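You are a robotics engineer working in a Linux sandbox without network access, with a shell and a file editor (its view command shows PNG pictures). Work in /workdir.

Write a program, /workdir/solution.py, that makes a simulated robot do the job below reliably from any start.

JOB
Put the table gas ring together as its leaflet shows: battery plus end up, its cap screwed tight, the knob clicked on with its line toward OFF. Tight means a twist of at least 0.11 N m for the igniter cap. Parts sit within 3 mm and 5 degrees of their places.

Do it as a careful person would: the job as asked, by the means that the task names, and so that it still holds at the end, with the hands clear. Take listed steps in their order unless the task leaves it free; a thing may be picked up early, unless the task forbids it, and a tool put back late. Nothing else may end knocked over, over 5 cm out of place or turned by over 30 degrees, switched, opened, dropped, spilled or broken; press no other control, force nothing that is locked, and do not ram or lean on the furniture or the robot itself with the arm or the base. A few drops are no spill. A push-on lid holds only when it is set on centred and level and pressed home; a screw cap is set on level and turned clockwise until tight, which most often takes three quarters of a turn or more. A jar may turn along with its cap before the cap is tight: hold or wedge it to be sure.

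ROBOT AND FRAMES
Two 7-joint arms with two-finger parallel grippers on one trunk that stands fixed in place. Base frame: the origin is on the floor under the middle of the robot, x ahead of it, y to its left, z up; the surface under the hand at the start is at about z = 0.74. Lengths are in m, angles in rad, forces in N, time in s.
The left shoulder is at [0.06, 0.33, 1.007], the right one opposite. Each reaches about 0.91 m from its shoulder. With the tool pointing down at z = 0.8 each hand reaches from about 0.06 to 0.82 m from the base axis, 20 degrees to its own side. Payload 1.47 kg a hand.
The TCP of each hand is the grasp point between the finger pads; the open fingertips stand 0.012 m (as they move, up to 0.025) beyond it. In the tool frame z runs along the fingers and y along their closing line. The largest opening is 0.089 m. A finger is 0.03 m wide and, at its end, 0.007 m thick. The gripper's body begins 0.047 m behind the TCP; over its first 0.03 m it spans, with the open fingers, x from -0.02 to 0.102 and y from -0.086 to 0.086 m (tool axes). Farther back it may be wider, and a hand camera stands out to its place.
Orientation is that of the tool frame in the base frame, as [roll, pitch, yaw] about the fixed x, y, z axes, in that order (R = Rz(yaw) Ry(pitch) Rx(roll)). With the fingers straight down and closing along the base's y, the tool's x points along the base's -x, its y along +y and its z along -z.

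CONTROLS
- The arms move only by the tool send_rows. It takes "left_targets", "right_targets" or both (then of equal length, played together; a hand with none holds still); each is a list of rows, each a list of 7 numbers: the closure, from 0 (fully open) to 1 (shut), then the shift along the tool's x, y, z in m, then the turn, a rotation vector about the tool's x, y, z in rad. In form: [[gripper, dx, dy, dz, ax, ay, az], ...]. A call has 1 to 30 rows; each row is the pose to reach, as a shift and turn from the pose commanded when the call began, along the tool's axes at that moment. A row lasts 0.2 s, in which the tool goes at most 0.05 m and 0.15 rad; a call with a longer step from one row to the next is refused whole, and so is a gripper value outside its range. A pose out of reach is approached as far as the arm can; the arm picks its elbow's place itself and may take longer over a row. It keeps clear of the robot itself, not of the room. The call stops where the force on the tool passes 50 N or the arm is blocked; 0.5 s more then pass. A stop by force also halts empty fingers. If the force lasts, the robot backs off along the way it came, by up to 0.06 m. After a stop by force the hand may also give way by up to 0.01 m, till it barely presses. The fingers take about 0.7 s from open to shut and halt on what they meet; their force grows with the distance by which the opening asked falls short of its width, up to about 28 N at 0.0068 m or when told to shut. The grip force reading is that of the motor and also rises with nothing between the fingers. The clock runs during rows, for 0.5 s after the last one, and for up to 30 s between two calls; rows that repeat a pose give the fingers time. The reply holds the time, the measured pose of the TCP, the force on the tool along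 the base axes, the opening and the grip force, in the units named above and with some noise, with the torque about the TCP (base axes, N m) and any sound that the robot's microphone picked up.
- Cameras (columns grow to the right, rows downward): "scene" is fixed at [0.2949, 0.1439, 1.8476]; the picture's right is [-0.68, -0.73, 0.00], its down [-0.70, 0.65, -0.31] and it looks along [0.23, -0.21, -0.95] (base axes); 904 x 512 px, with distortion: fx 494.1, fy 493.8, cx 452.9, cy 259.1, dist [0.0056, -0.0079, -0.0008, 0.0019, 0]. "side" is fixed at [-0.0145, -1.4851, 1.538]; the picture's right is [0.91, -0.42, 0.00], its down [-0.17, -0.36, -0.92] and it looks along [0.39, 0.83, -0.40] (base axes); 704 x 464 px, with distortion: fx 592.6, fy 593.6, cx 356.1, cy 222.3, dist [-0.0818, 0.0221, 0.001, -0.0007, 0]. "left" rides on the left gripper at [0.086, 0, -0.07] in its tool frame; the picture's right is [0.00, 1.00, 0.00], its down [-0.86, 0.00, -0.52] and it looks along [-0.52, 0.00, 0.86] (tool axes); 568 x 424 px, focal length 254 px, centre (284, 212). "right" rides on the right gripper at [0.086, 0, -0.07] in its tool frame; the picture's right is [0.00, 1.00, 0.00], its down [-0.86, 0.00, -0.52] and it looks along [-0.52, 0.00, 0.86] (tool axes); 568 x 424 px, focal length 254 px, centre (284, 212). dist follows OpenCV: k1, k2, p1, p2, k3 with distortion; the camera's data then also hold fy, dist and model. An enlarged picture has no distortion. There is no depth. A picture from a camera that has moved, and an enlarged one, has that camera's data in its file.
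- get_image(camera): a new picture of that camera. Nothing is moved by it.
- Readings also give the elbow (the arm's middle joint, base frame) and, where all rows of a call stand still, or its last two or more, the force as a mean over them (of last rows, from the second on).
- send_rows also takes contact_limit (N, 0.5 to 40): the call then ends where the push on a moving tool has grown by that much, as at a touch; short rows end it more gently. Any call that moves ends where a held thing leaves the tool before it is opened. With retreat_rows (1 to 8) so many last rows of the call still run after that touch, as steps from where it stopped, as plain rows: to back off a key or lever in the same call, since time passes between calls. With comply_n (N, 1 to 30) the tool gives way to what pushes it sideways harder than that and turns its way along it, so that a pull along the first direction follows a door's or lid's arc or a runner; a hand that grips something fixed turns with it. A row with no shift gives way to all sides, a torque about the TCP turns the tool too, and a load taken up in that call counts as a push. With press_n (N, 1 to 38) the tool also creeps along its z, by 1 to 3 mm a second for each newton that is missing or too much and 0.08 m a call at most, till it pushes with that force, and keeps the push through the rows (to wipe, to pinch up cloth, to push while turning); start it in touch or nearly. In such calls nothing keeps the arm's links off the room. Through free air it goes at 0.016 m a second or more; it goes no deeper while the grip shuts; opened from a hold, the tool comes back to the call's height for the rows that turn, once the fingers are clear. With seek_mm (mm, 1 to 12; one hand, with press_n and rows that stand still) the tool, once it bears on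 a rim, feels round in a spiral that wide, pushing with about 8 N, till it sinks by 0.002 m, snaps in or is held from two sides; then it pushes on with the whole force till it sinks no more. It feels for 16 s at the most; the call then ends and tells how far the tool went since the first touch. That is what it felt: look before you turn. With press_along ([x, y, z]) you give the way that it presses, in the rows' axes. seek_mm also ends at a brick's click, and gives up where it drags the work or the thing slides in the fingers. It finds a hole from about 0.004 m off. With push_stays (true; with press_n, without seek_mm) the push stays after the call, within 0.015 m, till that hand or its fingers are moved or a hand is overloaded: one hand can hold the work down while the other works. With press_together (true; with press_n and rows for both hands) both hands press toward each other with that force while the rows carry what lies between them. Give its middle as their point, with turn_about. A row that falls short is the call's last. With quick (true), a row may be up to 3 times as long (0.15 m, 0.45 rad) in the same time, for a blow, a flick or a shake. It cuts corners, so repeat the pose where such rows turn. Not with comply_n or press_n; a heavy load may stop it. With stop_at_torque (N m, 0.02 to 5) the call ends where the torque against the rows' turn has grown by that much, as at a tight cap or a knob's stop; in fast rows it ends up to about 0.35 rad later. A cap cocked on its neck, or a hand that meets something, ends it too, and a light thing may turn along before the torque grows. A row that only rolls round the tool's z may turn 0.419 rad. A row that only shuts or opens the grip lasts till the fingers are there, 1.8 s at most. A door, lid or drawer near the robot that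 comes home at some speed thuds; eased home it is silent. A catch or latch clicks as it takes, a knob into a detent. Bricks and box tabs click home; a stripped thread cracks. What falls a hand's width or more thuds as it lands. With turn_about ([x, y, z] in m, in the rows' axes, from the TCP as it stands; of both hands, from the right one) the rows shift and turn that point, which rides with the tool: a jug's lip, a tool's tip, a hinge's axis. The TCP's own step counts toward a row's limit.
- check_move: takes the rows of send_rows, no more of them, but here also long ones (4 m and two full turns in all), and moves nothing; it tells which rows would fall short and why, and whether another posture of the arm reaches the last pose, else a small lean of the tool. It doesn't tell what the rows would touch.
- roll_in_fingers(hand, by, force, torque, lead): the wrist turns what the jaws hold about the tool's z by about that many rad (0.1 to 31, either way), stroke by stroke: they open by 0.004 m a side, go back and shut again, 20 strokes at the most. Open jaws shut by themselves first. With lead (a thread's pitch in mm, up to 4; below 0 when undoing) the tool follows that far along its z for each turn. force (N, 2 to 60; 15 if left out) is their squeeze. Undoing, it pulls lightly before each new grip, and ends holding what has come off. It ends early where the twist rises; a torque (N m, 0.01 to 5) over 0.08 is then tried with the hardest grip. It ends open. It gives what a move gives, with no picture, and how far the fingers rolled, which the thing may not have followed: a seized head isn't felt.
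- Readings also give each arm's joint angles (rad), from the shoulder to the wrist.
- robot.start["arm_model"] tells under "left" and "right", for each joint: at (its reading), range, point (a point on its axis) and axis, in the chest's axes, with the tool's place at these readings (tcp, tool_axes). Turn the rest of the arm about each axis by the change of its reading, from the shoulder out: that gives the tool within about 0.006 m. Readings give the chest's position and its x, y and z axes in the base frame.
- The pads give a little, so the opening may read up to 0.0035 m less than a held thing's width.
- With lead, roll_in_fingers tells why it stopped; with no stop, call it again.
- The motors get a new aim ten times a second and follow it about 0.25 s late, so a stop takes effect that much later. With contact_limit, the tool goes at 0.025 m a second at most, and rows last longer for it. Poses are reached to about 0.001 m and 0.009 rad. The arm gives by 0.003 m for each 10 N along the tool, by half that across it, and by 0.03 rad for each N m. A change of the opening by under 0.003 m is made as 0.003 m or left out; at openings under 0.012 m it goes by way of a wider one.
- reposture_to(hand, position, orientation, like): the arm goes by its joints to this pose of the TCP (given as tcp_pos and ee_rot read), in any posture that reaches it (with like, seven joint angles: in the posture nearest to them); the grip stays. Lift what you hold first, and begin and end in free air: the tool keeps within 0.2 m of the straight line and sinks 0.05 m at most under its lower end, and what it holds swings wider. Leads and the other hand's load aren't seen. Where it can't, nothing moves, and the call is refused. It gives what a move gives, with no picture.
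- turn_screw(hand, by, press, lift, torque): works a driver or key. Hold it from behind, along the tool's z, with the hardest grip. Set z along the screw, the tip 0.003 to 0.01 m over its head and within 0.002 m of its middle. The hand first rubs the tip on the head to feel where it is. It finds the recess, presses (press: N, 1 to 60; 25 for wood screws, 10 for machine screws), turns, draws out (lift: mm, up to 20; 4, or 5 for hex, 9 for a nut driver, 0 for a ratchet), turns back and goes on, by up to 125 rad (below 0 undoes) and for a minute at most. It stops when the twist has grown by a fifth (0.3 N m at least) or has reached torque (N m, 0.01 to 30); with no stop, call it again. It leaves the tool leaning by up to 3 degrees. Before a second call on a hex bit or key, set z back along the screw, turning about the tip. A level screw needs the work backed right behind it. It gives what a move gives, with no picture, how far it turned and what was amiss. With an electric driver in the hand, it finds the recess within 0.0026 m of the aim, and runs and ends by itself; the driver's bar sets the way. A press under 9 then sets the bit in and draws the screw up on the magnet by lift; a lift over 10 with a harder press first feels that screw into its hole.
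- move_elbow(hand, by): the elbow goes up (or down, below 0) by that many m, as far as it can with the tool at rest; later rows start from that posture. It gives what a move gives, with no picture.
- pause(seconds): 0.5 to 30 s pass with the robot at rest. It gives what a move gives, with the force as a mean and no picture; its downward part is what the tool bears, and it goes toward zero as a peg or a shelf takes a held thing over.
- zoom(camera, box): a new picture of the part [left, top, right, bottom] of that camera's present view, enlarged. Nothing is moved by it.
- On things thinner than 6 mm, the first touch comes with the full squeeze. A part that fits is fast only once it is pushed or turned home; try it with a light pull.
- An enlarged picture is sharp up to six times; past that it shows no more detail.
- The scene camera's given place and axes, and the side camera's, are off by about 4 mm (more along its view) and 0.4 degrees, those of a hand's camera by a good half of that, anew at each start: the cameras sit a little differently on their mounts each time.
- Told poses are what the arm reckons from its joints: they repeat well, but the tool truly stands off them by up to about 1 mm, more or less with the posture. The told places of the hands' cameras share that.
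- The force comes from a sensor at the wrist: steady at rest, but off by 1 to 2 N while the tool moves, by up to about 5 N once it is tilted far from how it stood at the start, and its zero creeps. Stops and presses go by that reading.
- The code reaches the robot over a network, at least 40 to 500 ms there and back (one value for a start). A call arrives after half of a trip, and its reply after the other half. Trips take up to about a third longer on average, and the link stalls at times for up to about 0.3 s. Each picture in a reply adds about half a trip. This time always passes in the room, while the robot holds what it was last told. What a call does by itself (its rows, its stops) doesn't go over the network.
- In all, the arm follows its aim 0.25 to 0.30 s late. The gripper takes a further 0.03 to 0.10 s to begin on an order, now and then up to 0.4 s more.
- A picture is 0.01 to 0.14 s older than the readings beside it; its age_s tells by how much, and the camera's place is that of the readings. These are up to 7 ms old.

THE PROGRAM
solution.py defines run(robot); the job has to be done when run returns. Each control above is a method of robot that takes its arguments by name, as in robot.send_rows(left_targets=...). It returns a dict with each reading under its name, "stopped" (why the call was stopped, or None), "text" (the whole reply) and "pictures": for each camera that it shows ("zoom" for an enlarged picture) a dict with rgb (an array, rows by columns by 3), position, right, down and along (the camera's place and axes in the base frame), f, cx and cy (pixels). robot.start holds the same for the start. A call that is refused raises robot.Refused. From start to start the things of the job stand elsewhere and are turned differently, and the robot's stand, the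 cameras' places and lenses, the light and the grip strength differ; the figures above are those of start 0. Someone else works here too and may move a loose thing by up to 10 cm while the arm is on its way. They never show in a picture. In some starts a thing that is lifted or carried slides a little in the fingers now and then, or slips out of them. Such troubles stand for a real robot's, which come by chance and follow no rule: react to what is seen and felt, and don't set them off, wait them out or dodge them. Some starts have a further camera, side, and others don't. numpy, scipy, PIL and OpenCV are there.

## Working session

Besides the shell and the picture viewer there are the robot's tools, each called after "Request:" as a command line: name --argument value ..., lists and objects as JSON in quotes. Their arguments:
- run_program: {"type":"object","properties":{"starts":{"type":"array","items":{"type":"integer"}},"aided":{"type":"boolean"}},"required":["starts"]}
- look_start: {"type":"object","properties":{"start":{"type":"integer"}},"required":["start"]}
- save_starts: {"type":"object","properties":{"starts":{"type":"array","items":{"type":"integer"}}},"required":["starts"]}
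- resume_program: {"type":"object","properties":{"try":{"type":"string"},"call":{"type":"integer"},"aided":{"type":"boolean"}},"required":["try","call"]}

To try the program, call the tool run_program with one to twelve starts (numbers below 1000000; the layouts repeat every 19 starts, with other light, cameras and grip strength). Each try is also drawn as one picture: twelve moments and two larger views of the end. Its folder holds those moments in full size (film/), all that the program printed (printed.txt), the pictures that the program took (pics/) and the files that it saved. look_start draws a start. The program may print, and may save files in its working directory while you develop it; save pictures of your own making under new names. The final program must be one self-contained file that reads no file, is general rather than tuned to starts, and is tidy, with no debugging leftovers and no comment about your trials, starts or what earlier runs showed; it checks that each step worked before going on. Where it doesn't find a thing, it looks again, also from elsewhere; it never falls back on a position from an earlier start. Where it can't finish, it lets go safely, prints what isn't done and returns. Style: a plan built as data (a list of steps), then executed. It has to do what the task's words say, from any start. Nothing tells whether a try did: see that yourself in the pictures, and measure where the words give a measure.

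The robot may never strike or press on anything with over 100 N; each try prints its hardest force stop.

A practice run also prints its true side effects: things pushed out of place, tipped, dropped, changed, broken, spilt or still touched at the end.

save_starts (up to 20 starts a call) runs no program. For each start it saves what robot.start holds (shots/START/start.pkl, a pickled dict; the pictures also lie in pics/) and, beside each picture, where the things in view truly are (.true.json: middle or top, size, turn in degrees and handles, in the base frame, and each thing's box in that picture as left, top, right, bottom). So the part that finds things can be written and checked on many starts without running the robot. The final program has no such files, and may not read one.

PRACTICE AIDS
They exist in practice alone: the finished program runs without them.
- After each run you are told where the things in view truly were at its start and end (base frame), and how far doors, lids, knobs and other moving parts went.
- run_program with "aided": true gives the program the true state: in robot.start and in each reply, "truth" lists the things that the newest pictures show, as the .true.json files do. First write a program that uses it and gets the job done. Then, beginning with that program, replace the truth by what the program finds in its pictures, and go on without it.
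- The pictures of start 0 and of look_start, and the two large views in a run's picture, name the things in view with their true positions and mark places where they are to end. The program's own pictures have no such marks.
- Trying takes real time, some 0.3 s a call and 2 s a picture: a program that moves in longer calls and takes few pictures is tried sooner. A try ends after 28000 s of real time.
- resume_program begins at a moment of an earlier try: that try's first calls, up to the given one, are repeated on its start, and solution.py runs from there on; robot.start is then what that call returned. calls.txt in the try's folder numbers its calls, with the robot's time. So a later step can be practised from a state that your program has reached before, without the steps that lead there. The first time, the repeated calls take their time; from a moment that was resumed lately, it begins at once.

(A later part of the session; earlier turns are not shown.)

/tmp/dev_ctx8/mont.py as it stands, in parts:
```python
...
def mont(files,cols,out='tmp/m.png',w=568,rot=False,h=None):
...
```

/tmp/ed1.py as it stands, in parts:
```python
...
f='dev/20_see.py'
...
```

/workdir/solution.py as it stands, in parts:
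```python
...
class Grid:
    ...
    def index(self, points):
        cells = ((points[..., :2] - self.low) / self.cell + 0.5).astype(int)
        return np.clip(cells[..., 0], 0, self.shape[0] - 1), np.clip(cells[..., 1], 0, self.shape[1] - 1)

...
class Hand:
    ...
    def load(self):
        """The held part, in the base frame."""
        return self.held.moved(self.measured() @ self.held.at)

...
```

Request:
run_program --starts '[137,139,140,143,144,146,147,148,149,150,151,152]' --aided false

```text
start 137: the program ran to its end; ended at 784 s after 421 calls; force stops 0; side effects: none; picture: runs/027_start137/film.png
truly, at the start (base frame, m): drip pan middle [0.578, 0.302, 0.748], turned -98.0 degrees; burner body middle [0.411, -0.192, 0.758], turned 144.0 degrees; brass flame ring middle [0.525, -0.436, 0.747], turned -5.0 degrees; black burner cap middle [0.495, -0.279, 0.747], turned -92.0 degrees; small brass crown middle [0.784, -0.301, 0.751], turned 92.0 degrees; wind shield ring middle [0.371, 0.254, 0.76], turned 79.0 degrees; pot support middle [0.592, -0.175, 0.789], turned 6.0 degrees; pot support middle [0.598, -0.227, 0.789], turned 6.0 degrees; pot support middle [0.603, -0.279, 0.789], turned 6.0 degrees; pot support middle [0.608, -0.331, 0.789], turned 6.0 degrees; battery middle [0.391, 0.054, 0.765], turned 49.0 degrees; igniter cap middle [0.34, 0.054, 0.755], turned -133.0 degrees; gas knob middle [0.473, -0.35, 0.754], turned 74.0 degrees; soap pump middle [0.605, -0.53, 0.824], turned -90.0 degrees; pump head middle [0.386, -0.535, 0.751], turned -90.0 degrees; screw collar middle [0.485, -0.535, 0.749], turned -90.0 degrees
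truly, at the end (base frame, m): drip pan middle [0.53, 0.04, 0.804], turned -99.0 degrees; burner body middle [0.53, 0.04, 0.819], turned 160.0 degrees; brass flame ring middle [0.53, 0.04, 0.838], turned 19.0 degrees; black burner cap middle [0.53, 0.04, 0.847], turned 10.0 degrees; small brass crown middle [0.53, 0.04, 0.856], turned 152.0 degrees; wind shield ring middle [0.53, 0.04, 0.819], turned 36.0 degrees; pot support middle [0.479, 0.092, 0.835], turned 135.0 degrees; pot support middle [0.581, -0.012, 0.835], turned -45.0 degrees; pot support middle [0.581, 0.092, 0.835], turned 45.0 degrees; pot support middle [0.478, -0.011, 0.835], turned -135.0 degrees; battery middle [0.582, -0.093, 0.821], turned 3.0 degrees; igniter cap middle [0.582, -0.094, 0.835], turned -163.0 degrees; gas knob middle [0.478, -0.094, 0.812], turned -90.0 degrees; pump head middle [0.386, -0.535, 0.751], turned -90.0 degrees; soap pump middle [0.605, -0.53, 0.824], turned -90.0 degrees; soap pump middle [0.605, -0.59, 0.824], turned -90.0 degrees
the gas ring is put together

start 139: the program ran to its end; ended at 896 s after 527 calls; force stops 0; side effects: none; picture: runs/027_start139/film.png
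truly, at the start (base frame, m): drip pan middle [0.702, 0.418, 0.748], turned -134.0 degrees; burner body middle [0.497, -0.125, 0.758], turned -88.0 degrees; brass flame ring middle [0.46, -0.291, 0.747], turned -120.0 degrees; black burner cap middle [0.355, 0.206, 0.747], turned -40.0 degrees; small brass crown middle [0.744, -0.262, 0.751], turned 133.0 degrees; wind shield ring middle [0.4, 0.478, 0.76], turned -136.0 degrees; pot support middle [0.587, -0.121, 0.789], turned 3.0 degrees; pot support middle [0.59, -0.173, 0.789], turned 3.0 degrees; pot support middle [0.593, -0.225, 0.789], turned 3.0 degrees; pot support middle [0.595, -0.277, 0.789], turned 3.0 degrees; battery middle [0.476, 0.287, 0.765], turned -134.0 degrees; igniter cap middle [0.381, -0.089, 0.755], turned 126.0 degrees; gas knob middle [0.331, -0.325, 0.754], turned 162.0 degrees; wooden cell stand middle [0.365, 0.06, 0.75], turned -90.0 degrees; table gas ring middle [0.541, 0.11, 0.784], turned -90.0 degrees; wooden drying block middle [0.596, -0.199, 0.754], turned -87.0 degrees
truly, at the end (base frame, m): drip pan middle [0.53, 0.14, 0.804], turned -130.0 degrees; burner body middle [0.53, 0.14, 0.819], turned -35.0 degrees; brass flame ring middle [0.53, 0.14, 0.838], turned -142.0 degrees; black burner cap middle [0.53, 0.14, 0.847], turned -10.0 degrees; small brass crown middle [0.529, 0.14, 0.856], turned -168.0 degrees; wind shield ring middle [0.53, 0.141, 0.819], turned 137.0 degrees; pot support middle [0.582, 0.191, 0.835], turned 45.0 degrees; pot support middle [0.478, 0.089, 0.835], turned -135.0 degrees; pot support middle [0.479, 0.192, 0.835], turned 135.0 degrees; pot support middle [0.582, 0.089, 0.835], turned -45.0 degrees; battery middle [0.582, 0.006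, 0.821], turned -166.0 degrees; igniter cap middle [0.582, 0.006, 0.835], turned 138.0 degrees; gas knob middle [0.478, 0.006, 0.812], turned -90.0 degrees; pump head middle [0.386, -0.435, 0.751], turned -90.0 degrees; pump head middle [0.386, -0.52, 0.751], turned -90.0 degrees; soap pump middle [0.605, -0.43, 0.824], turned -90.0 degrees
set the burner body on the jet: the fingers missed the burner body
set the flame ring on the burner body: the flame ring slipped out of the fingers
the gas ring is put together

start 140: the program ran to its end; ended at 855 s after 416 calls; force stops 0; side effects: none; picture: runs/027_start140/film.png
truly, at the start (base frame, m): drip pan middle [0.626, 0.293, 0.748], turned -97.0 degrees; burner body middle [0.542, -0.213, 0.758], turned -87.0 degrees; brass flame ring middle [0.782, -0.359, 0.747], turned 157.0 degrees; black burner cap middle [0.373, -0.124, 0.747], turned 33.0 degrees; small brass crown middle [0.494, -0.432, 0.751], turned -35.0 degrees; wind shield ring middle [0.397, 0.243, 0.76], turned 77.0 degrees; pot support middle [0.652, -0.226, 0.789], turned -5.0 degrees; pot support middle [0.648, -0.278, 0.789], turned -5.0 degrees; pot support middle [0.643, -0.33, 0.789], turned -5.0 degrees; pot support middle [0.638, -0.381, 0.789], turned -5.0 degrees; battery middle [0.454, -0.175, 0.765], turned 147.0 degrees; igniter cap middle [0.403, -0.2, 0.755], turned 98.0 degrees; gas knob middle [0.38, -0.408, 0.754], turned 97.0 degrees; wooden cell stand middle [0.415, -0.04, 0.75], turned -90.0 degrees; table gas ring middle [0.591, 0.01, 0.784], turned -90.0 degrees; pump head middle [0.436, -0.535, 0.751], turned -90.0 degrees
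truly, at the end (base frame, m): drip pan middle [0.58, 0.04, 0.804], turned -126.0 degrees; burner body middle [0.58, 0.04, 0.819], turned -103.0 degrees; brass flame ring middle [0.58, 0.041, 0.838], turned -158.0 degrees; black burner cap middle [0.58, 0.041, 0.847], turned 43.0 degrees; small brass crown middle [0.58, 0.041, 0.856], turned 70.0 degrees; wind shield ring middle [0.58, 0.04, 0.819], turned -29.0 degrees; pot support middle [0.528, 0.091, 0.835], turned 135.0 degrees; pot support middle [0.632, 0.092, 0.835], turned 45.0 degrees; pot support middle [0.529, -0.011, 0.835], turned -135.0 degrees; pot support middle [0.631, -0.012, 0.835], turned -45.0 degrees; battery middle [0.632, -0.094, 0.821], turned -165.0 degrees; igniter cap middle [0.632, -0.094, 0.835], turned -145.0 degrees; gas knob middle [0.528, -0.094, 0.812], turned -90.0 degrees; pump head middle [0.436, -0.535, 0.751], turned -90.0 degrees; pump head middle [0.436, -0.62, 0.751], turned -90.0 degrees; soap pump middle [0.655, -0.53, 0.824], turned -90.0 degrees
the gas ring is put together

start 143: the program ran to its end; ended at 700 s after 430 calls; force stops 0; side effects: none; picture: runs/027_start143/film.png
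truly, at the start (base frame, m): drip pan middle [0.588, 0.351, 0.748], turned -95.0 degrees; burner body middle [0.52, -0.14, 0.758], turned -91.0 degrees; brass flame ring middle [0.51, -0.251, 0.747], turned 138.0 degrees; black burner cap middle [0.403, -0.173, 0.747], turned -41.0 degrees; small brass crown middle [0.541, -0.383, 0.751], turned -32.0 degrees; wind shield ring middle [0.397, 0.297, 0.76], turned -56.0 degrees; pot support middle [0.619, -0.128, 0.789], turned 7.0 degrees; pot support middle [0.625, -0.18, 0.789], turned 7.0 degrees; pot support middle [0.632, -0.231, 0.789], turned 7.0 degrees; pot support middle [0.639, -0.283, 0.789], turned 7.0 degrees; battery middle [0.325, 0.163, 0.765], turned -75.0 degrees; igniter cap middle [0.343, 0.102, 0.755], turned -146.0 degrees; gas knob middle [0.419, -0.268, 0.754], turned 1.0 degrees; table gas ring middle [0.541, 0.06, 0.784], turned -90.0 degrees; wooden cell stand middle [0.365, 0.01, 0.75], turned -90.0 degrees; soap pump middle [0.605, -0.48, 0.824], turned -90.0 degrees
truly, at the end (base frame, m): drip pan middle [0.53, 0.09, 0.804], turned -96.0 degrees; burner body middle [0.53, 0.09, 0.819], turned -106.0 degrees; brass flame ring middle [0.53, 0.09, 0.838], turned 137.0 degrees; black burner cap middle [0.531, 0.09, 0.847], turned -27.0 degrees; small brass crown middle [0.531, 0.09, 0.856], turned 74.0 degrees; wind shield ring middle [0.53, 0.09, 0.819], turned -86.0 degrees; pot support middle [0.582, 0.141, 0.835], turned 45.0 degrees; pot support middle [0.479, 0.142, 0.835], turned 135.0 degrees; pot support middle [0.582, 0.039, 0.835], turned -45.0 degrees; pot support middle [0.479, 0.039, 0.835], turned -135.0 degrees; battery middle [0.583, -0.044, 0.821], turned -16.0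 degrees; igniter cap middle [0.582, -0.044, 0.835], turned -161.0 degrees; gas knob middle [0.478, -0.044, 0.812], turned -90.0 degrees; pump head middle [0.386, -0.485, 0.751], turned -90.0 degrees; soap pump middle [0.605, -0.48, 0.824], turned -90.0 degrees; pump head middle [0.386, -0.57, 0.751], turned -90.0 degrees
the gas ring is put together

start 144: the program ran to its end; ended at 719 s after 414 calls; force stops 0; side effects: none; picture: runs/027_start144/film.png
truly, at the start (base frame, m): drip pan middle [0.694, 0.438, 0.748], turned -126.0 degrees; burner body middle [0.898, -0.165, 0.758], turned -100.0 degrees; brass flame ring middle [0.503, -0.327, 0.747], turned -67.0 degrees; black burner cap middle [0.613, -0.336, 0.747], turned -82.0 degrees; small brass crown middle [0.548, -0.07, 0.751], turned 150.0 degrees; wind shield ring middle [0.49, 0.404, 0.76], turned -172.0 degrees; pot support middle [0.68, -0.09, 0.789], turned 1.0 degrees; pot support middle [0.681, -0.142, 0.789], turned 1.0 degrees; pot support middle [0.682, -0.194, 0.789], turned 1.0 degrees; pot support middle [0.683, -0.246, 0.789], turned 1.0 degrees; battery middle [0.485, 0.28, 0.765], turned 79.0 degrees; igniter cap middle [0.7, 0.283, 0.755], turned 113.0 degrees; gas knob middle [0.483, -0.113, 0.754], turned -176.0 degrees; wooden cell stand middle [0.465, 0.06, 0.75], turned -90.0 degrees; table gas ring middle [0.641, 0.11, 0.784], turned -90.0 degrees; pump head middle [0.486, -0.435, 0.751], turned -90.0 degrees
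truly, at the end (base frame, m): drip pan middle [0.63, 0.14, 0.804], turned -114.0 degrees; burner body middle [0.63, 0.141, 0.819], turned -44.0 degrees; brass flame ring middle [0.631, 0.141, 0.838], turned 55.0 degrees; black burner cap middle [0.63, 0.141, 0.847], turned 22.0 degrees; small brass crown middle [0.63, 0.141, 0.856], turned 179.0 degrees; wind shield ring middle [0.63, 0.14, 0.819], turned 112.0 degrees; pot support middle [0.578, 0.192, 0.835], turned 135.0 degrees; pot support middle [0.681, 0.088, 0.835], turned -45.0 degrees; pot support middle [0.682, 0.191, 0.835], turned 45.0 degrees; pot support middle [0.578, 0.089, 0.835], turned -135.0 degrees; battery middle [0.682, 0.006, 0.821], turned 106.0 degrees; igniter cap middle [0.682, 0.006, 0.835], turned 142.0 degrees; gas knob middle [0.578, 0.006, 0.812], turned -90.0 degrees; pump head middle [0.486, -0.435, 0.751], turned -90.0 degrees; pump head middle [0.486, -0.52, 0.751], turned -90.0 degrees
the gas ring is put together

start 146: the program ran to its end; ended at 930 s after 487 calls; force stops 0; side effects: none; picture: runs/027_start146/film.png
truly, at the start (base frame, m): drip pan middle [0.586, 0.394, 0.748], turned -94.0 degrees; burner body middle [0.323, -0.04, 0.758], turned -88.0 degrees; brass flame ring middle [0.401, -0.321, 0.747], turned -175.0 degrees; black burner cap middle [0.502, -0.339, 0.747], turned -23.0 degrees; small brass crown middle [0.602, -0.326, 0.751], turned 119.0 degrees; wind shield ring middle [0.403, 0.375, 0.76], turned -162.0 degrees; pot support middle [0.555, -0.09, 0.789], turned 0.0 degrees; pot support middle [0.555, -0.142, 0.789], turned 0.0 degrees; pot support middle [0.555, -0.194, 0.789], turned 0.0 degrees; pot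 support middle [0.555, -0.246, 0.789], turned 0.0 degrees; battery middle [0.264, 0.045, 0.765], turned -149.0 degrees; igniter cap middle [0.274, 0.313, 0.755], turned -180.0 degrees; gas knob middle [0.392, -0.131, 0.754], turned -124.0 degrees; soap pump middle [0.555, -0.43, 0.824], turned -90.0 degrees; table gas ring middle [0.491, 0.11, 0.784], turned -90.0 degrees; soap pump middle [0.555, -0.49, 0.824], turned -90.0 degrees
truly, at the end (base frame, m): drip pan middle [0.48, 0.14, 0.804], turned 175.0 degrees; burner body middle [0.48, 0.14, 0.819], turned -132.0 degrees; brass flame ring middle [0.48, 0.14, 0.838], turned -75.0 degrees; black burner cap middle [0.48, 0.14, 0.847], turned 69.0 degrees; small brass crown middle [0.48, 0.141, 0.856], turned -152.0 degrees; wind shield ring middle [0.481, 0.14, 0.819], turned 154.0 degrees; pot support middle [0.531, 0.089, 0.835], turned -45.0 degrees; pot support middle [0.532, 0.192, 0.835], turned 45.0 degrees; pot support middle [0.429, 0.192, 0.835], turned 135.0 degrees; pot support middle [0.428, 0.089, 0.835], turned -135.0 degrees; battery middle [0.532, 0.007, 0.821], turned -136.0 degrees; igniter cap middle [0.532, 0.006, 0.835], turned -159.0 degrees; gas knob middle [0.428, 0.006, 0.812], turned -91.0 degrees; soap pump middle [0.555, -0.43, 0.824], turned -90.0 degrees; soap pump middle [0.555, -0.49, 0.824], turned -90.0 degrees; pump head middle [0.336, -0.435, 0.751], turned -90.0 degrees
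lay the drip pan round the jet: the fingers missed the drip pan
the gas ring is put together

start 147: the program ran to its end; ended at 865 s after 443 calls; force stops 0; side effects: none; picture: runs/027_start147/film.png
truly, at the start (base frame, m): drip pan middle [0.617, 0.365, 0.748], turned -107.0 degrees; burner body middle [0.466, -0.153, 0.758], turned 125.0 degrees; brass flame ring middle [0.492, -0.4, 0.747], turned -70.0 degrees; black burner cap middle [0.409, 0.169, 0.747], turned -100.0 degrees; small brass crown middle [0.584, -0.351, 0.751], turned -170.0 degrees; wind shield ring middle [0.401, 0.408, 0.76], turned 26.0 degrees; pot support middle [0.655, -0.157, 0.789], turned 2.0 degrees; pot support middle [0.657, -0.209, 0.789], turned 2.0 degrees; pot support middle [0.658, -0.261, 0.789], turned 2.0 degrees; pot support middle [0.66, -0.313, 0.789], turned 2.0 degrees; battery middle [0.572, -0.107, 0.765], turned 129.0 degrees; igniter cap middle [0.394, 0.273, 0.755], turned 172.0 degrees; gas knob middle [0.842, -0.302, 0.754], turned -95.0 degrees; table gas ring middle [0.591, 0.06, 0.784], turned -90.0 degrees; wooden cell stand middle [0.415, 0.01, 0.75], turned -90.0 degrees; wooden drying block middle [0.663, -0.235, 0.754], turned -88.0 degrees
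truly, at the end (base frame, m): drip pan middle [0.581, 0.09, 0.804], turned -122.0 degrees; burner body middle [0.581, 0.09, 0.819], turned 141.0 degrees; brass flame ring middle [0.581, 0.09, 0.838], turned 46.0 degrees; black burner cap middle [0.581, 0.09, 0.847], turned -115.0 degrees; small brass crown middle [0.58, 0.09, 0.856], turned -80.0 degrees; wind shield ring middle [0.581, 0.091, 0.819], turned -47.0 degrees; pot support middle [0.529, 0.038, 0.835], turned -135.0 degrees; pot support middle [0.631, 0.038, 0.835], turned -45.0 degrees; pot support middle [0.631, 0.142, 0.835], turned 45.0 degrees; pot support middle [0.529, 0.142, 0.835], turned 135.0 degrees; battery middle [0.632, -0.043, 0.821], turned 158.0 degrees; igniter cap middle [0.632, -0.044, 0.835], turned -159.0 degrees; gas knob middle [0.528, -0.044, 0.812], turned -90.0 degrees; pump head middle [0.436, -0.485, 0.751], turned -90.0 degrees; pump head middle [0.436, -0.57, 0.751], turned -90.0 degrees; soap pump middle [0.655, -0.48, 0.824], turned -90.0 degrees
the gas ring is put together

start 148: the program ran to its end; ended at 732 s after 407 calls; force stops 0; side effects: none; picture: runs/027_start148/film.png
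truly, at the start (base frame, m): drip pan middle [0.516, 0.326, 0.748], turned 86.0 degrees; burner body middle [0.293, -0.318, 0.758], turned -158.0 degrees; brass flame ring middle [0.348, -0.212, 0.747], turned -26.0 degrees; black burner cap middle [0.679, -0.221, 0.747], turned -127.0 degrees; small brass crown middle [0.457, -0.425, 0.751], turned -102.0 degrees; wind shield ring middle [0.318, 0.343, 0.76], turned -154.0 degrees; pot support middle [0.559, -0.138, 0.789], turned 1.0 degrees; pot support middle [0.56, -0.19, 0.789], turned 1.0 degrees; pot support middle [0.561, -0.242, 0.789], turned 1.0 degrees; pot support middle [0.562, -0.294, 0.789], turned 1.0 degrees; battery middle [0.291, 0.214, 0.765], turned 119.0 degrees; igniter cap middle [0.303, -0.116, 0.755], turned 2.0 degrees; gas knob middle [0.448, -0.33, 0.754], turned -37.0 degrees; table gas ring middle [0.491, 0.06, 0.784], turned -90.0 degrees; wooden cell stand middle [0.315, 0.01, 0.75], turned -90.0 degrees; soap pump middle [0.555, -0.48, 0.824], turned -90.0 degrees
truly, at the end (base frame, m): drip pan middle [0.48, 0.09, 0.804], turned 28.0 degrees; burner body middle [0.48, 0.09, 0.819], turned 170.0 degrees; brass flame ring middle [0.48, 0.09, 0.838], turned 17.0 degrees; black burner cap middle [0.48, 0.09, 0.847], turned -68.0 degrees; small brass crown middle [0.481, 0.09, 0.856], turned 153.0 degrees; wind shield ring middle [0.481, 0.09, 0.819], turned -153.0 degrees; pot support middle [0.428, 0.141, 0.835], turned 135.0 degrees; pot support middle [0.429, 0.039, 0.835], turned -135.0 degrees; pot support middle [0.531, 0.142, 0.835], turned 45.0 degrees; pot support middle [0.532, 0.039, 0.835], turned -45.0 degrees; battery middle [0.532, -0.044, 0.821], turned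 28.0 degrees; igniter cap middle [0.532, -0.044, 0.835], turned 142.0 degrees; gas knob middle [0.428, -0.044, 0.812], turned -89.0 degrees; soap pump middle [0.555, -0.48, 0.824], turned -90.0 degrees; soap pump middle [0.555, -0.54, 0.824], turned -90.0 degrees; pump head middle [0.336, -0.485, 0.751], turned -90.0 degrees
the gas ring is put together

start 149: the program ran to its end; ended at 885 s after 427 calls; force stops 0; side effects: none; picture: runs/027_start149/film.png
truly, at the start (base frame, m): drip pan middle [0.755, 0.436, 0.748], turned 1.0 degrees; burner body middle [0.457, 0.187, 0.758], turned 107.0 degrees; brass flame ring middle [0.872, -0.223, 0.747], turned 63.0 degrees; black burner cap middle [0.469, -0.058, 0.747], turned 124.0 degrees; small brass crown middle [0.655, -0.299, 0.751], turned -25.0 degrees; wind shield ring middle [0.513, 0.444, 0.76], turned -106.0 degrees; pot support middle [0.688, -0.065, 0.789], turned -10.0 degrees; pot support middle [0.679, -0.116, 0.789], turned -10.0 degrees; pot support middle [0.67, -0.167, 0.789], turned -10.0 degrees; pot support middle [0.661, -0.218, 0.789], turned -10.0 degrees; battery middle [0.443, 0.28, 0.765], turned -59.0 degrees; igniter cap middle [0.555, -0.073, 0.755], turned -104.0 degrees; gas knob middle [0.522, -0.202, 0.754], turned -18.0 degrees; soap caddy middle [0.635, -0.67, 0.76], turned -90.0 degrees; wooden cell stand middle [0.465, 0.11, 0.75], turned -90.0 degrees; pump head middle [0.486, -0.47, 0.751], turned -90.0 degrees
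truly, at the end (base frame, m): drip pan middle [0.63, 0.189, 0.804], turned 29.0 degrees; burner body middle [0.631, 0.19, 0.819], turned 63.0 degrees; brass flame ring middle [0.631, 0.19, 0.838], turned 135.0 degrees; black burner cap middle [0.631, 0.19, 0.847], turned 171.0 degrees; small brass crown middle [0.63, 0.19, 0.856], turned 50.0 degrees; wind shield ring middle [0.631, 0.19, 0.819], turned -154.0 degrees; pot support middle [0.578, 0.241, 0.835], turned 135.0 degrees; pot support middle [0.682, 0.241, 0.835], turned 45.0 degrees; pot support middle [0.681, 0.138, 0.835], turned -45.0 degrees; pot support middle [0.579, 0.138, 0.835], turned -135.0 degrees; battery middle [0.682, 0.055, 0.821], turned 1.0 degrees; igniter cap middle [0.682, 0.056, 0.835], turned -158.0 degrees; gas knob middle [0.578, 0.056, 0.812], turned -90.0 degrees; pump head middle [0.486, -0.47, 0.751], turned -90.0 degrees; pump head middle [0.486, -0.385, 0.751], turned -90.0 degrees
the gas ring is put together

start 150: the program ran to its end; ended at 1002 s after 468 calls; force stops 0; side effects: none; picture: runs/027_start150/film.png
truly, at the start (base frame, m): drip pan middle [0.609, 0.251, 0.748], turned -82.0 degrees; burner body middle [0.419, -0.192, 0.758], turned -3.0 degrees; brass flame ring middle [0.367, -0.279, 0.747], turned 108.0 degrees; black burner cap middle [0.447, -0.393, 0.747], turned -173.0 degrees; small brass crown middle [0.468, -0.475, 0.751], turned -17.0 degrees; wind shield ring middle [0.391, 0.301, 0.76], turned -81.0 degrees; pot support middle [0.561, -0.182, 0.789], turned -4.0 degrees; pot support middle [0.557, -0.234, 0.789], turned -4.0 degrees; pot support middle [0.553, -0.286, 0.789], turned -4.0 degrees; pot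 support middle [0.549, -0.337, 0.789], turned -4.0 degrees; battery middle [0.329, 0.078, 0.765], turned 124.0 degrees; igniter cap middle [0.39, 0.059, 0.755], turned 86.0 degrees; gas knob middle [0.312, -0.148, 0.754], turned 96.0 degrees; table gas ring middle [0.541, 0.01, 0.784], turned -90.0 degrees; wooden cell stand middle [0.365, -0.04, 0.75], turned -90.0 degrees; soap pump middle [0.605, -0.53, 0.824], turned -90.0 degrees
truly, at the end (base frame, m): drip pan middle [0.53, 0.039, 0.804], turned -128.0 degrees; burner body middle [0.53, 0.041, 0.819], turned 27.0 degrees; brass flame ring middle [0.53, 0.04, 0.838], turned 119.0 degrees; black burner cap middle [0.53, 0.04, 0.847], turned -82.0 degrees; small brass crown middle [0.53, 0.04, 0.856], turned -121.0 degrees; wind shield ring middle [0.531, 0.04, 0.819], turned -55.0 degrees; pot support middle [0.478, 0.092, 0.835], turned 135.0 degrees; pot support middle [0.478, -0.011, 0.835], turned -135.0 degrees; pot support middle [0.581, 0.092, 0.835], turned 45.0 degrees; pot support middle [0.581, -0.011, 0.835], turned -45.0 degrees; battery middle [0.582, -0.094, 0.821], turned 107.0 degrees; igniter cap middle [0.582, -0.094, 0.835], turned -42.0 degrees; gas knob middle [0.478, -0.094, 0.812], turned -89.0 degrees; pump head middle [0.386, -0.535, 0.751], turned -90.0 degrees; soap pump middle [0.605, -0.53, 0.824], turned -90.0 degrees; soap pump middle [0.605, -0.59, 0.824], turned -90.0 degrees
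set the igniter cap on: the fingers missed the igniter cap
the gas ring is put together

start 151: the program ran to its end; ended at 783 s after 450 calls; force stops 0; side effects: none; picture: runs/027_start151/film.png
truly, at the start (base frame, m): drip pan middle [0.659, 0.416, 0.748], turned -92.0 degrees; burner body middle [0.511, -0.116, 0.758], turned -176.0 degrees; brass flame ring middle [0.506, -0.249, 0.747], turned -151.0 degrees; black burner cap middle [0.419, -0.1, 0.747], turned -110.0 degrees; small brass crown middle [0.476, -0.346, 0.751], turned -47.0 degrees; wind shield ring middle [0.476, 0.387, 0.76], turned -97.0 degrees; pot support middle [0.684, -0.112, 0.789], turned -8.0 degrees; pot support middle [0.676, -0.164, 0.789], turned -8.0 degrees; pot support middle [0.669, -0.215, 0.789], turned -8.0 degrees; pot support middle [0.661, -0.267, 0.789], turned -8.0 degrees; battery middle [0.417, 0.157, 0.765], turned -51.0 degrees; igniter cap middle [0.385, 0.216, 0.755], turned 1.0 degrees; gas knob middle [0.416, -0.216, 0.754], turned 164.0 degrees; wooden cell stand middle [0.415, 0.06, 0.75], turned -90.0 degrees; table gas ring middle [0.591, 0.11, 0.784], turned -90.0 degrees
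truly, at the end (base frame, m): drip pan middle [0.58, 0.14, 0.804], turned -93.0 degrees; burner body middle [0.58, 0.14, 0.819], turned -134.0 degrees; brass flame ring middle [0.58, 0.14, 0.838], turned 179.0 degrees; black burner cap middle [0.58, 0.14, 0.847], turned -64.0 degrees; small brass crown middle [0.581, 0.14, 0.856], turned 60.0 degrees; wind shield ring middle [0.58, 0.14, 0.819], turned -126.0 degrees; pot support middle [0.528, 0.191, 0.835], turned 135.0 degrees; pot support middle [0.631, 0.088, 0.835], turned -45.0 degrees; pot support middle [0.631, 0.191, 0.835], turned 45.0 degrees; pot support middle [0.528, 0.089, 0.835], turned -135.0 degrees; battery middle [0.632, 0.005, 0.821], turned -51.0 degrees; igniter cap middle [0.632, 0.006, 0.835], turned 135.0 degrees; gas knob middle [0.528, 0.006, 0.812], turned -90.0 degrees; pump head middle [0.436, -0.435, 0.751], turned -90.0 degrees; pump head middle [0.436, -0.52, 0.751], turned -90.0 degrees; soap pump middle [0.655, -0.43, 0.824], turned -90.0 degrees
set the black cap on the flame ring: the fingers missed the black cap
the gas ring is put together

start 152: the program ran to its end; ended at 939 s after 471 calls; force stops 0; side effects: none; picture: runs/027_start152/film.png
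truly, at the start (base frame, m): drip pan middle [0.674, 0.287, 0.748], turned -119.0 degrees; burner body middle [0.626, -0.274, 0.758], turned 4.0 degrees; brass flame ring middle [0.57, -0.183, 0.747], turned 82.0 degrees; black burner cap middle [0.502, -0.346, 0.747], turned -84.0 degrees; small brass crown middle [0.836, -0.347, 0.751], turned 23.0 degrees; wind shield ring middle [0.478, 0.303, 0.76], turned -15.0 degrees; pot support middle [0.725, -0.184, 0.789], turned -3.0 degrees; pot support middle [0.722, -0.236, 0.789], turned -3.0 degrees; pot support middle [0.72, -0.288, 0.789], turned -3.0 degrees; pot support middle [0.717, -0.34, 0.789], turned -3.0 degrees; battery middle [0.46, -0.25, 0.765], turned 121.0 degrees; igniter cap middle [0.524, 0.191, 0.755], turned -109.0 degrees; gas knob middle [0.444, -0.145, 0.754], turned -164.0 degrees; wooden cell stand middle [0.465, -0.04, 0.75], turned -90.0 degrees; table gas ring middle [0.641, 0.01, 0.784], turned -90.0 degrees; pump head middle [0.486, -0.535, 0.751], turned -90.0 degrees
truly, at the end (base frame, m): drip pan middle [0.631, 0.04, 0.804], turned 178.0 degrees; burner body middle [0.63, 0.04, 0.819], turned 68.0 degrees; brass flame ring middle [0.63, 0.04, 0.838], turned 123.0 degrees; black burner cap middle [0.63, 0.04, 0.847], turned 25.0 degrees; small brass crown middle [0.63, 0.04, 0.856], turned 83.0 degrees; wind shield ring middle [0.63, 0.039, 0.819], turned -44.0 degrees; pot support middle [0.682, 0.091, 0.835], turned 45.0 degrees; pot support middle [0.681, -0.012, 0.835], turned -45.0 degrees; pot support middle [0.578, -0.011, 0.835], turned -135.0 degrees; pot support middle [0.578, 0.092, 0.835], turned 135.0 degrees; battery middle [0.682, -0.094, 0.821], turned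 59.0 degrees; igniter cap middle [0.681, -0.094, 0.835], turned 126.0 degrees; gas knob middle [0.577, -0.094, 0.812], turned -90.0 degrees; pump head middle [0.486, -0.535, 0.751], turned -90.0 degrees; pump head middle [0.486, -0.62, 0.751], turned -90.0 degrees
lay the drip pan round the jet: the fingers missed the drip pan
the gas ring is put together
```

```bash
cd /workdir; cmp solution.py runs/027_start152/solution.py && echo same-file; cat > tmp/fin.py <<'E'
import glob,os,json,sys,numpy as np,cv2
sys.path.insert(0,'dev'); from mont import mont
TUBE={137:(.582,-.094),139:(.582,.006),140:(.632,-.094),143:(.582,-.044),144:(.682,.006),146:(.532,.006),147:(.632,-.044),148:(.532,-.044),149:(.682,.056),150:(.582,-.094),151:(.632,.006),152:(.682,-.094)}
def crop(f,P,r):
    j=json.load(open(f[:-3]+'json')); l=np.array([j['right'],j['down'],j['along']])@(np.array(P)-j['position']); u=j['f']*l[:2]/l[2]+(j['cx'],j['cy']); h=int(j['f']/l[2]*r)
    return cv2.resize(cv2.getRectSubPix(cv2.imread(f)[...,::-1].copy(),(2*h,2*h),tuple(map(float,u))),(170,170),interpolation=cv2.INTER_CUBIC)
A,B=[],[]
for s,(x,y) in TUBE.items():
    d=f'runs/027_start{s}'; fs=[f for f in sorted(glob.glob(d+'/pics/*.png'),key=lambda f:int(os.path.basename(f).split('_')[0])) if not os.path.basename(f).startswith('000')]
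    calls=[l.split()[-1] for l in open(d+'/calls.txt')]; roll=calls.index('roll_in_fingers'); n=sum(c in('get_image','zoom') for c in calls[:roll])
    k=max(i for i in range(n-1) if 'zoom' not in fs[i] and 'scene' not in fs[i])
    z=max(i for i in range(k) if 'zoom' in fs[i] and 'zoom' in fs[i-1] and 'zoom' in fs[i-2] and 'zoom' in fs[i-3] and 'zoom' in fs[i-4] and ('zoom' not in fs[i+1]))
    a=crop(fs[z],(x,y,.835),.025); cv2.putText(a,str(s),(2,14),0,.5,(255,255,0),1); A.append(a); B.append(crop(fs[-1],(x-.09,y,.81),.05))
mont(A[:6]+B[:6]+A[6:]+B[6:],6,w=170)
E
python3 tmp/fin.py
```

```text
same-file
```

View /workdir/tmp/m.png

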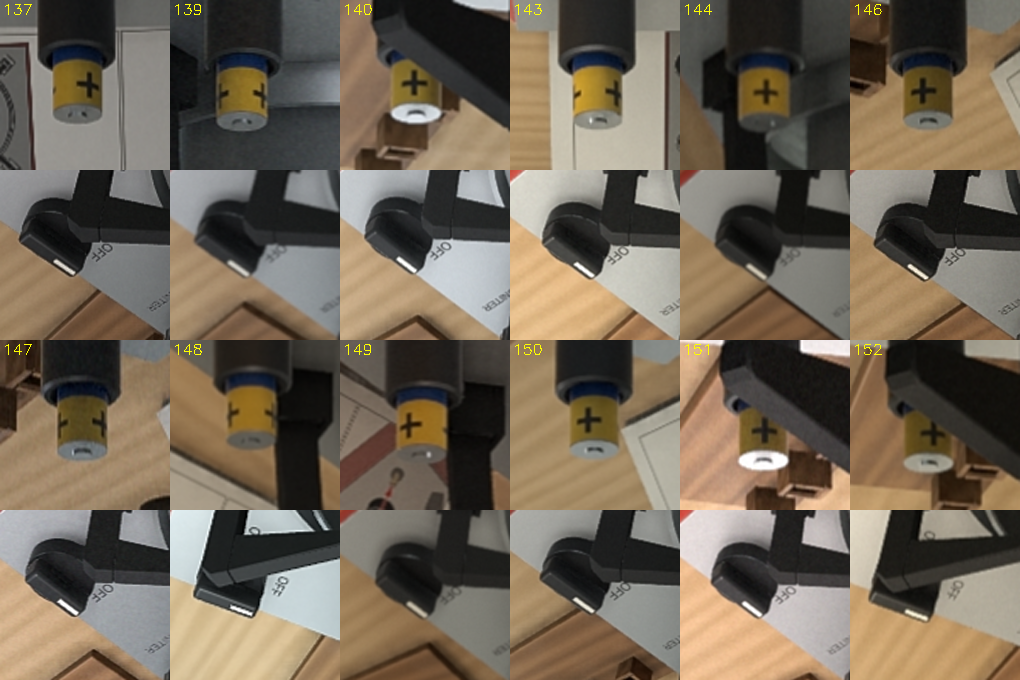

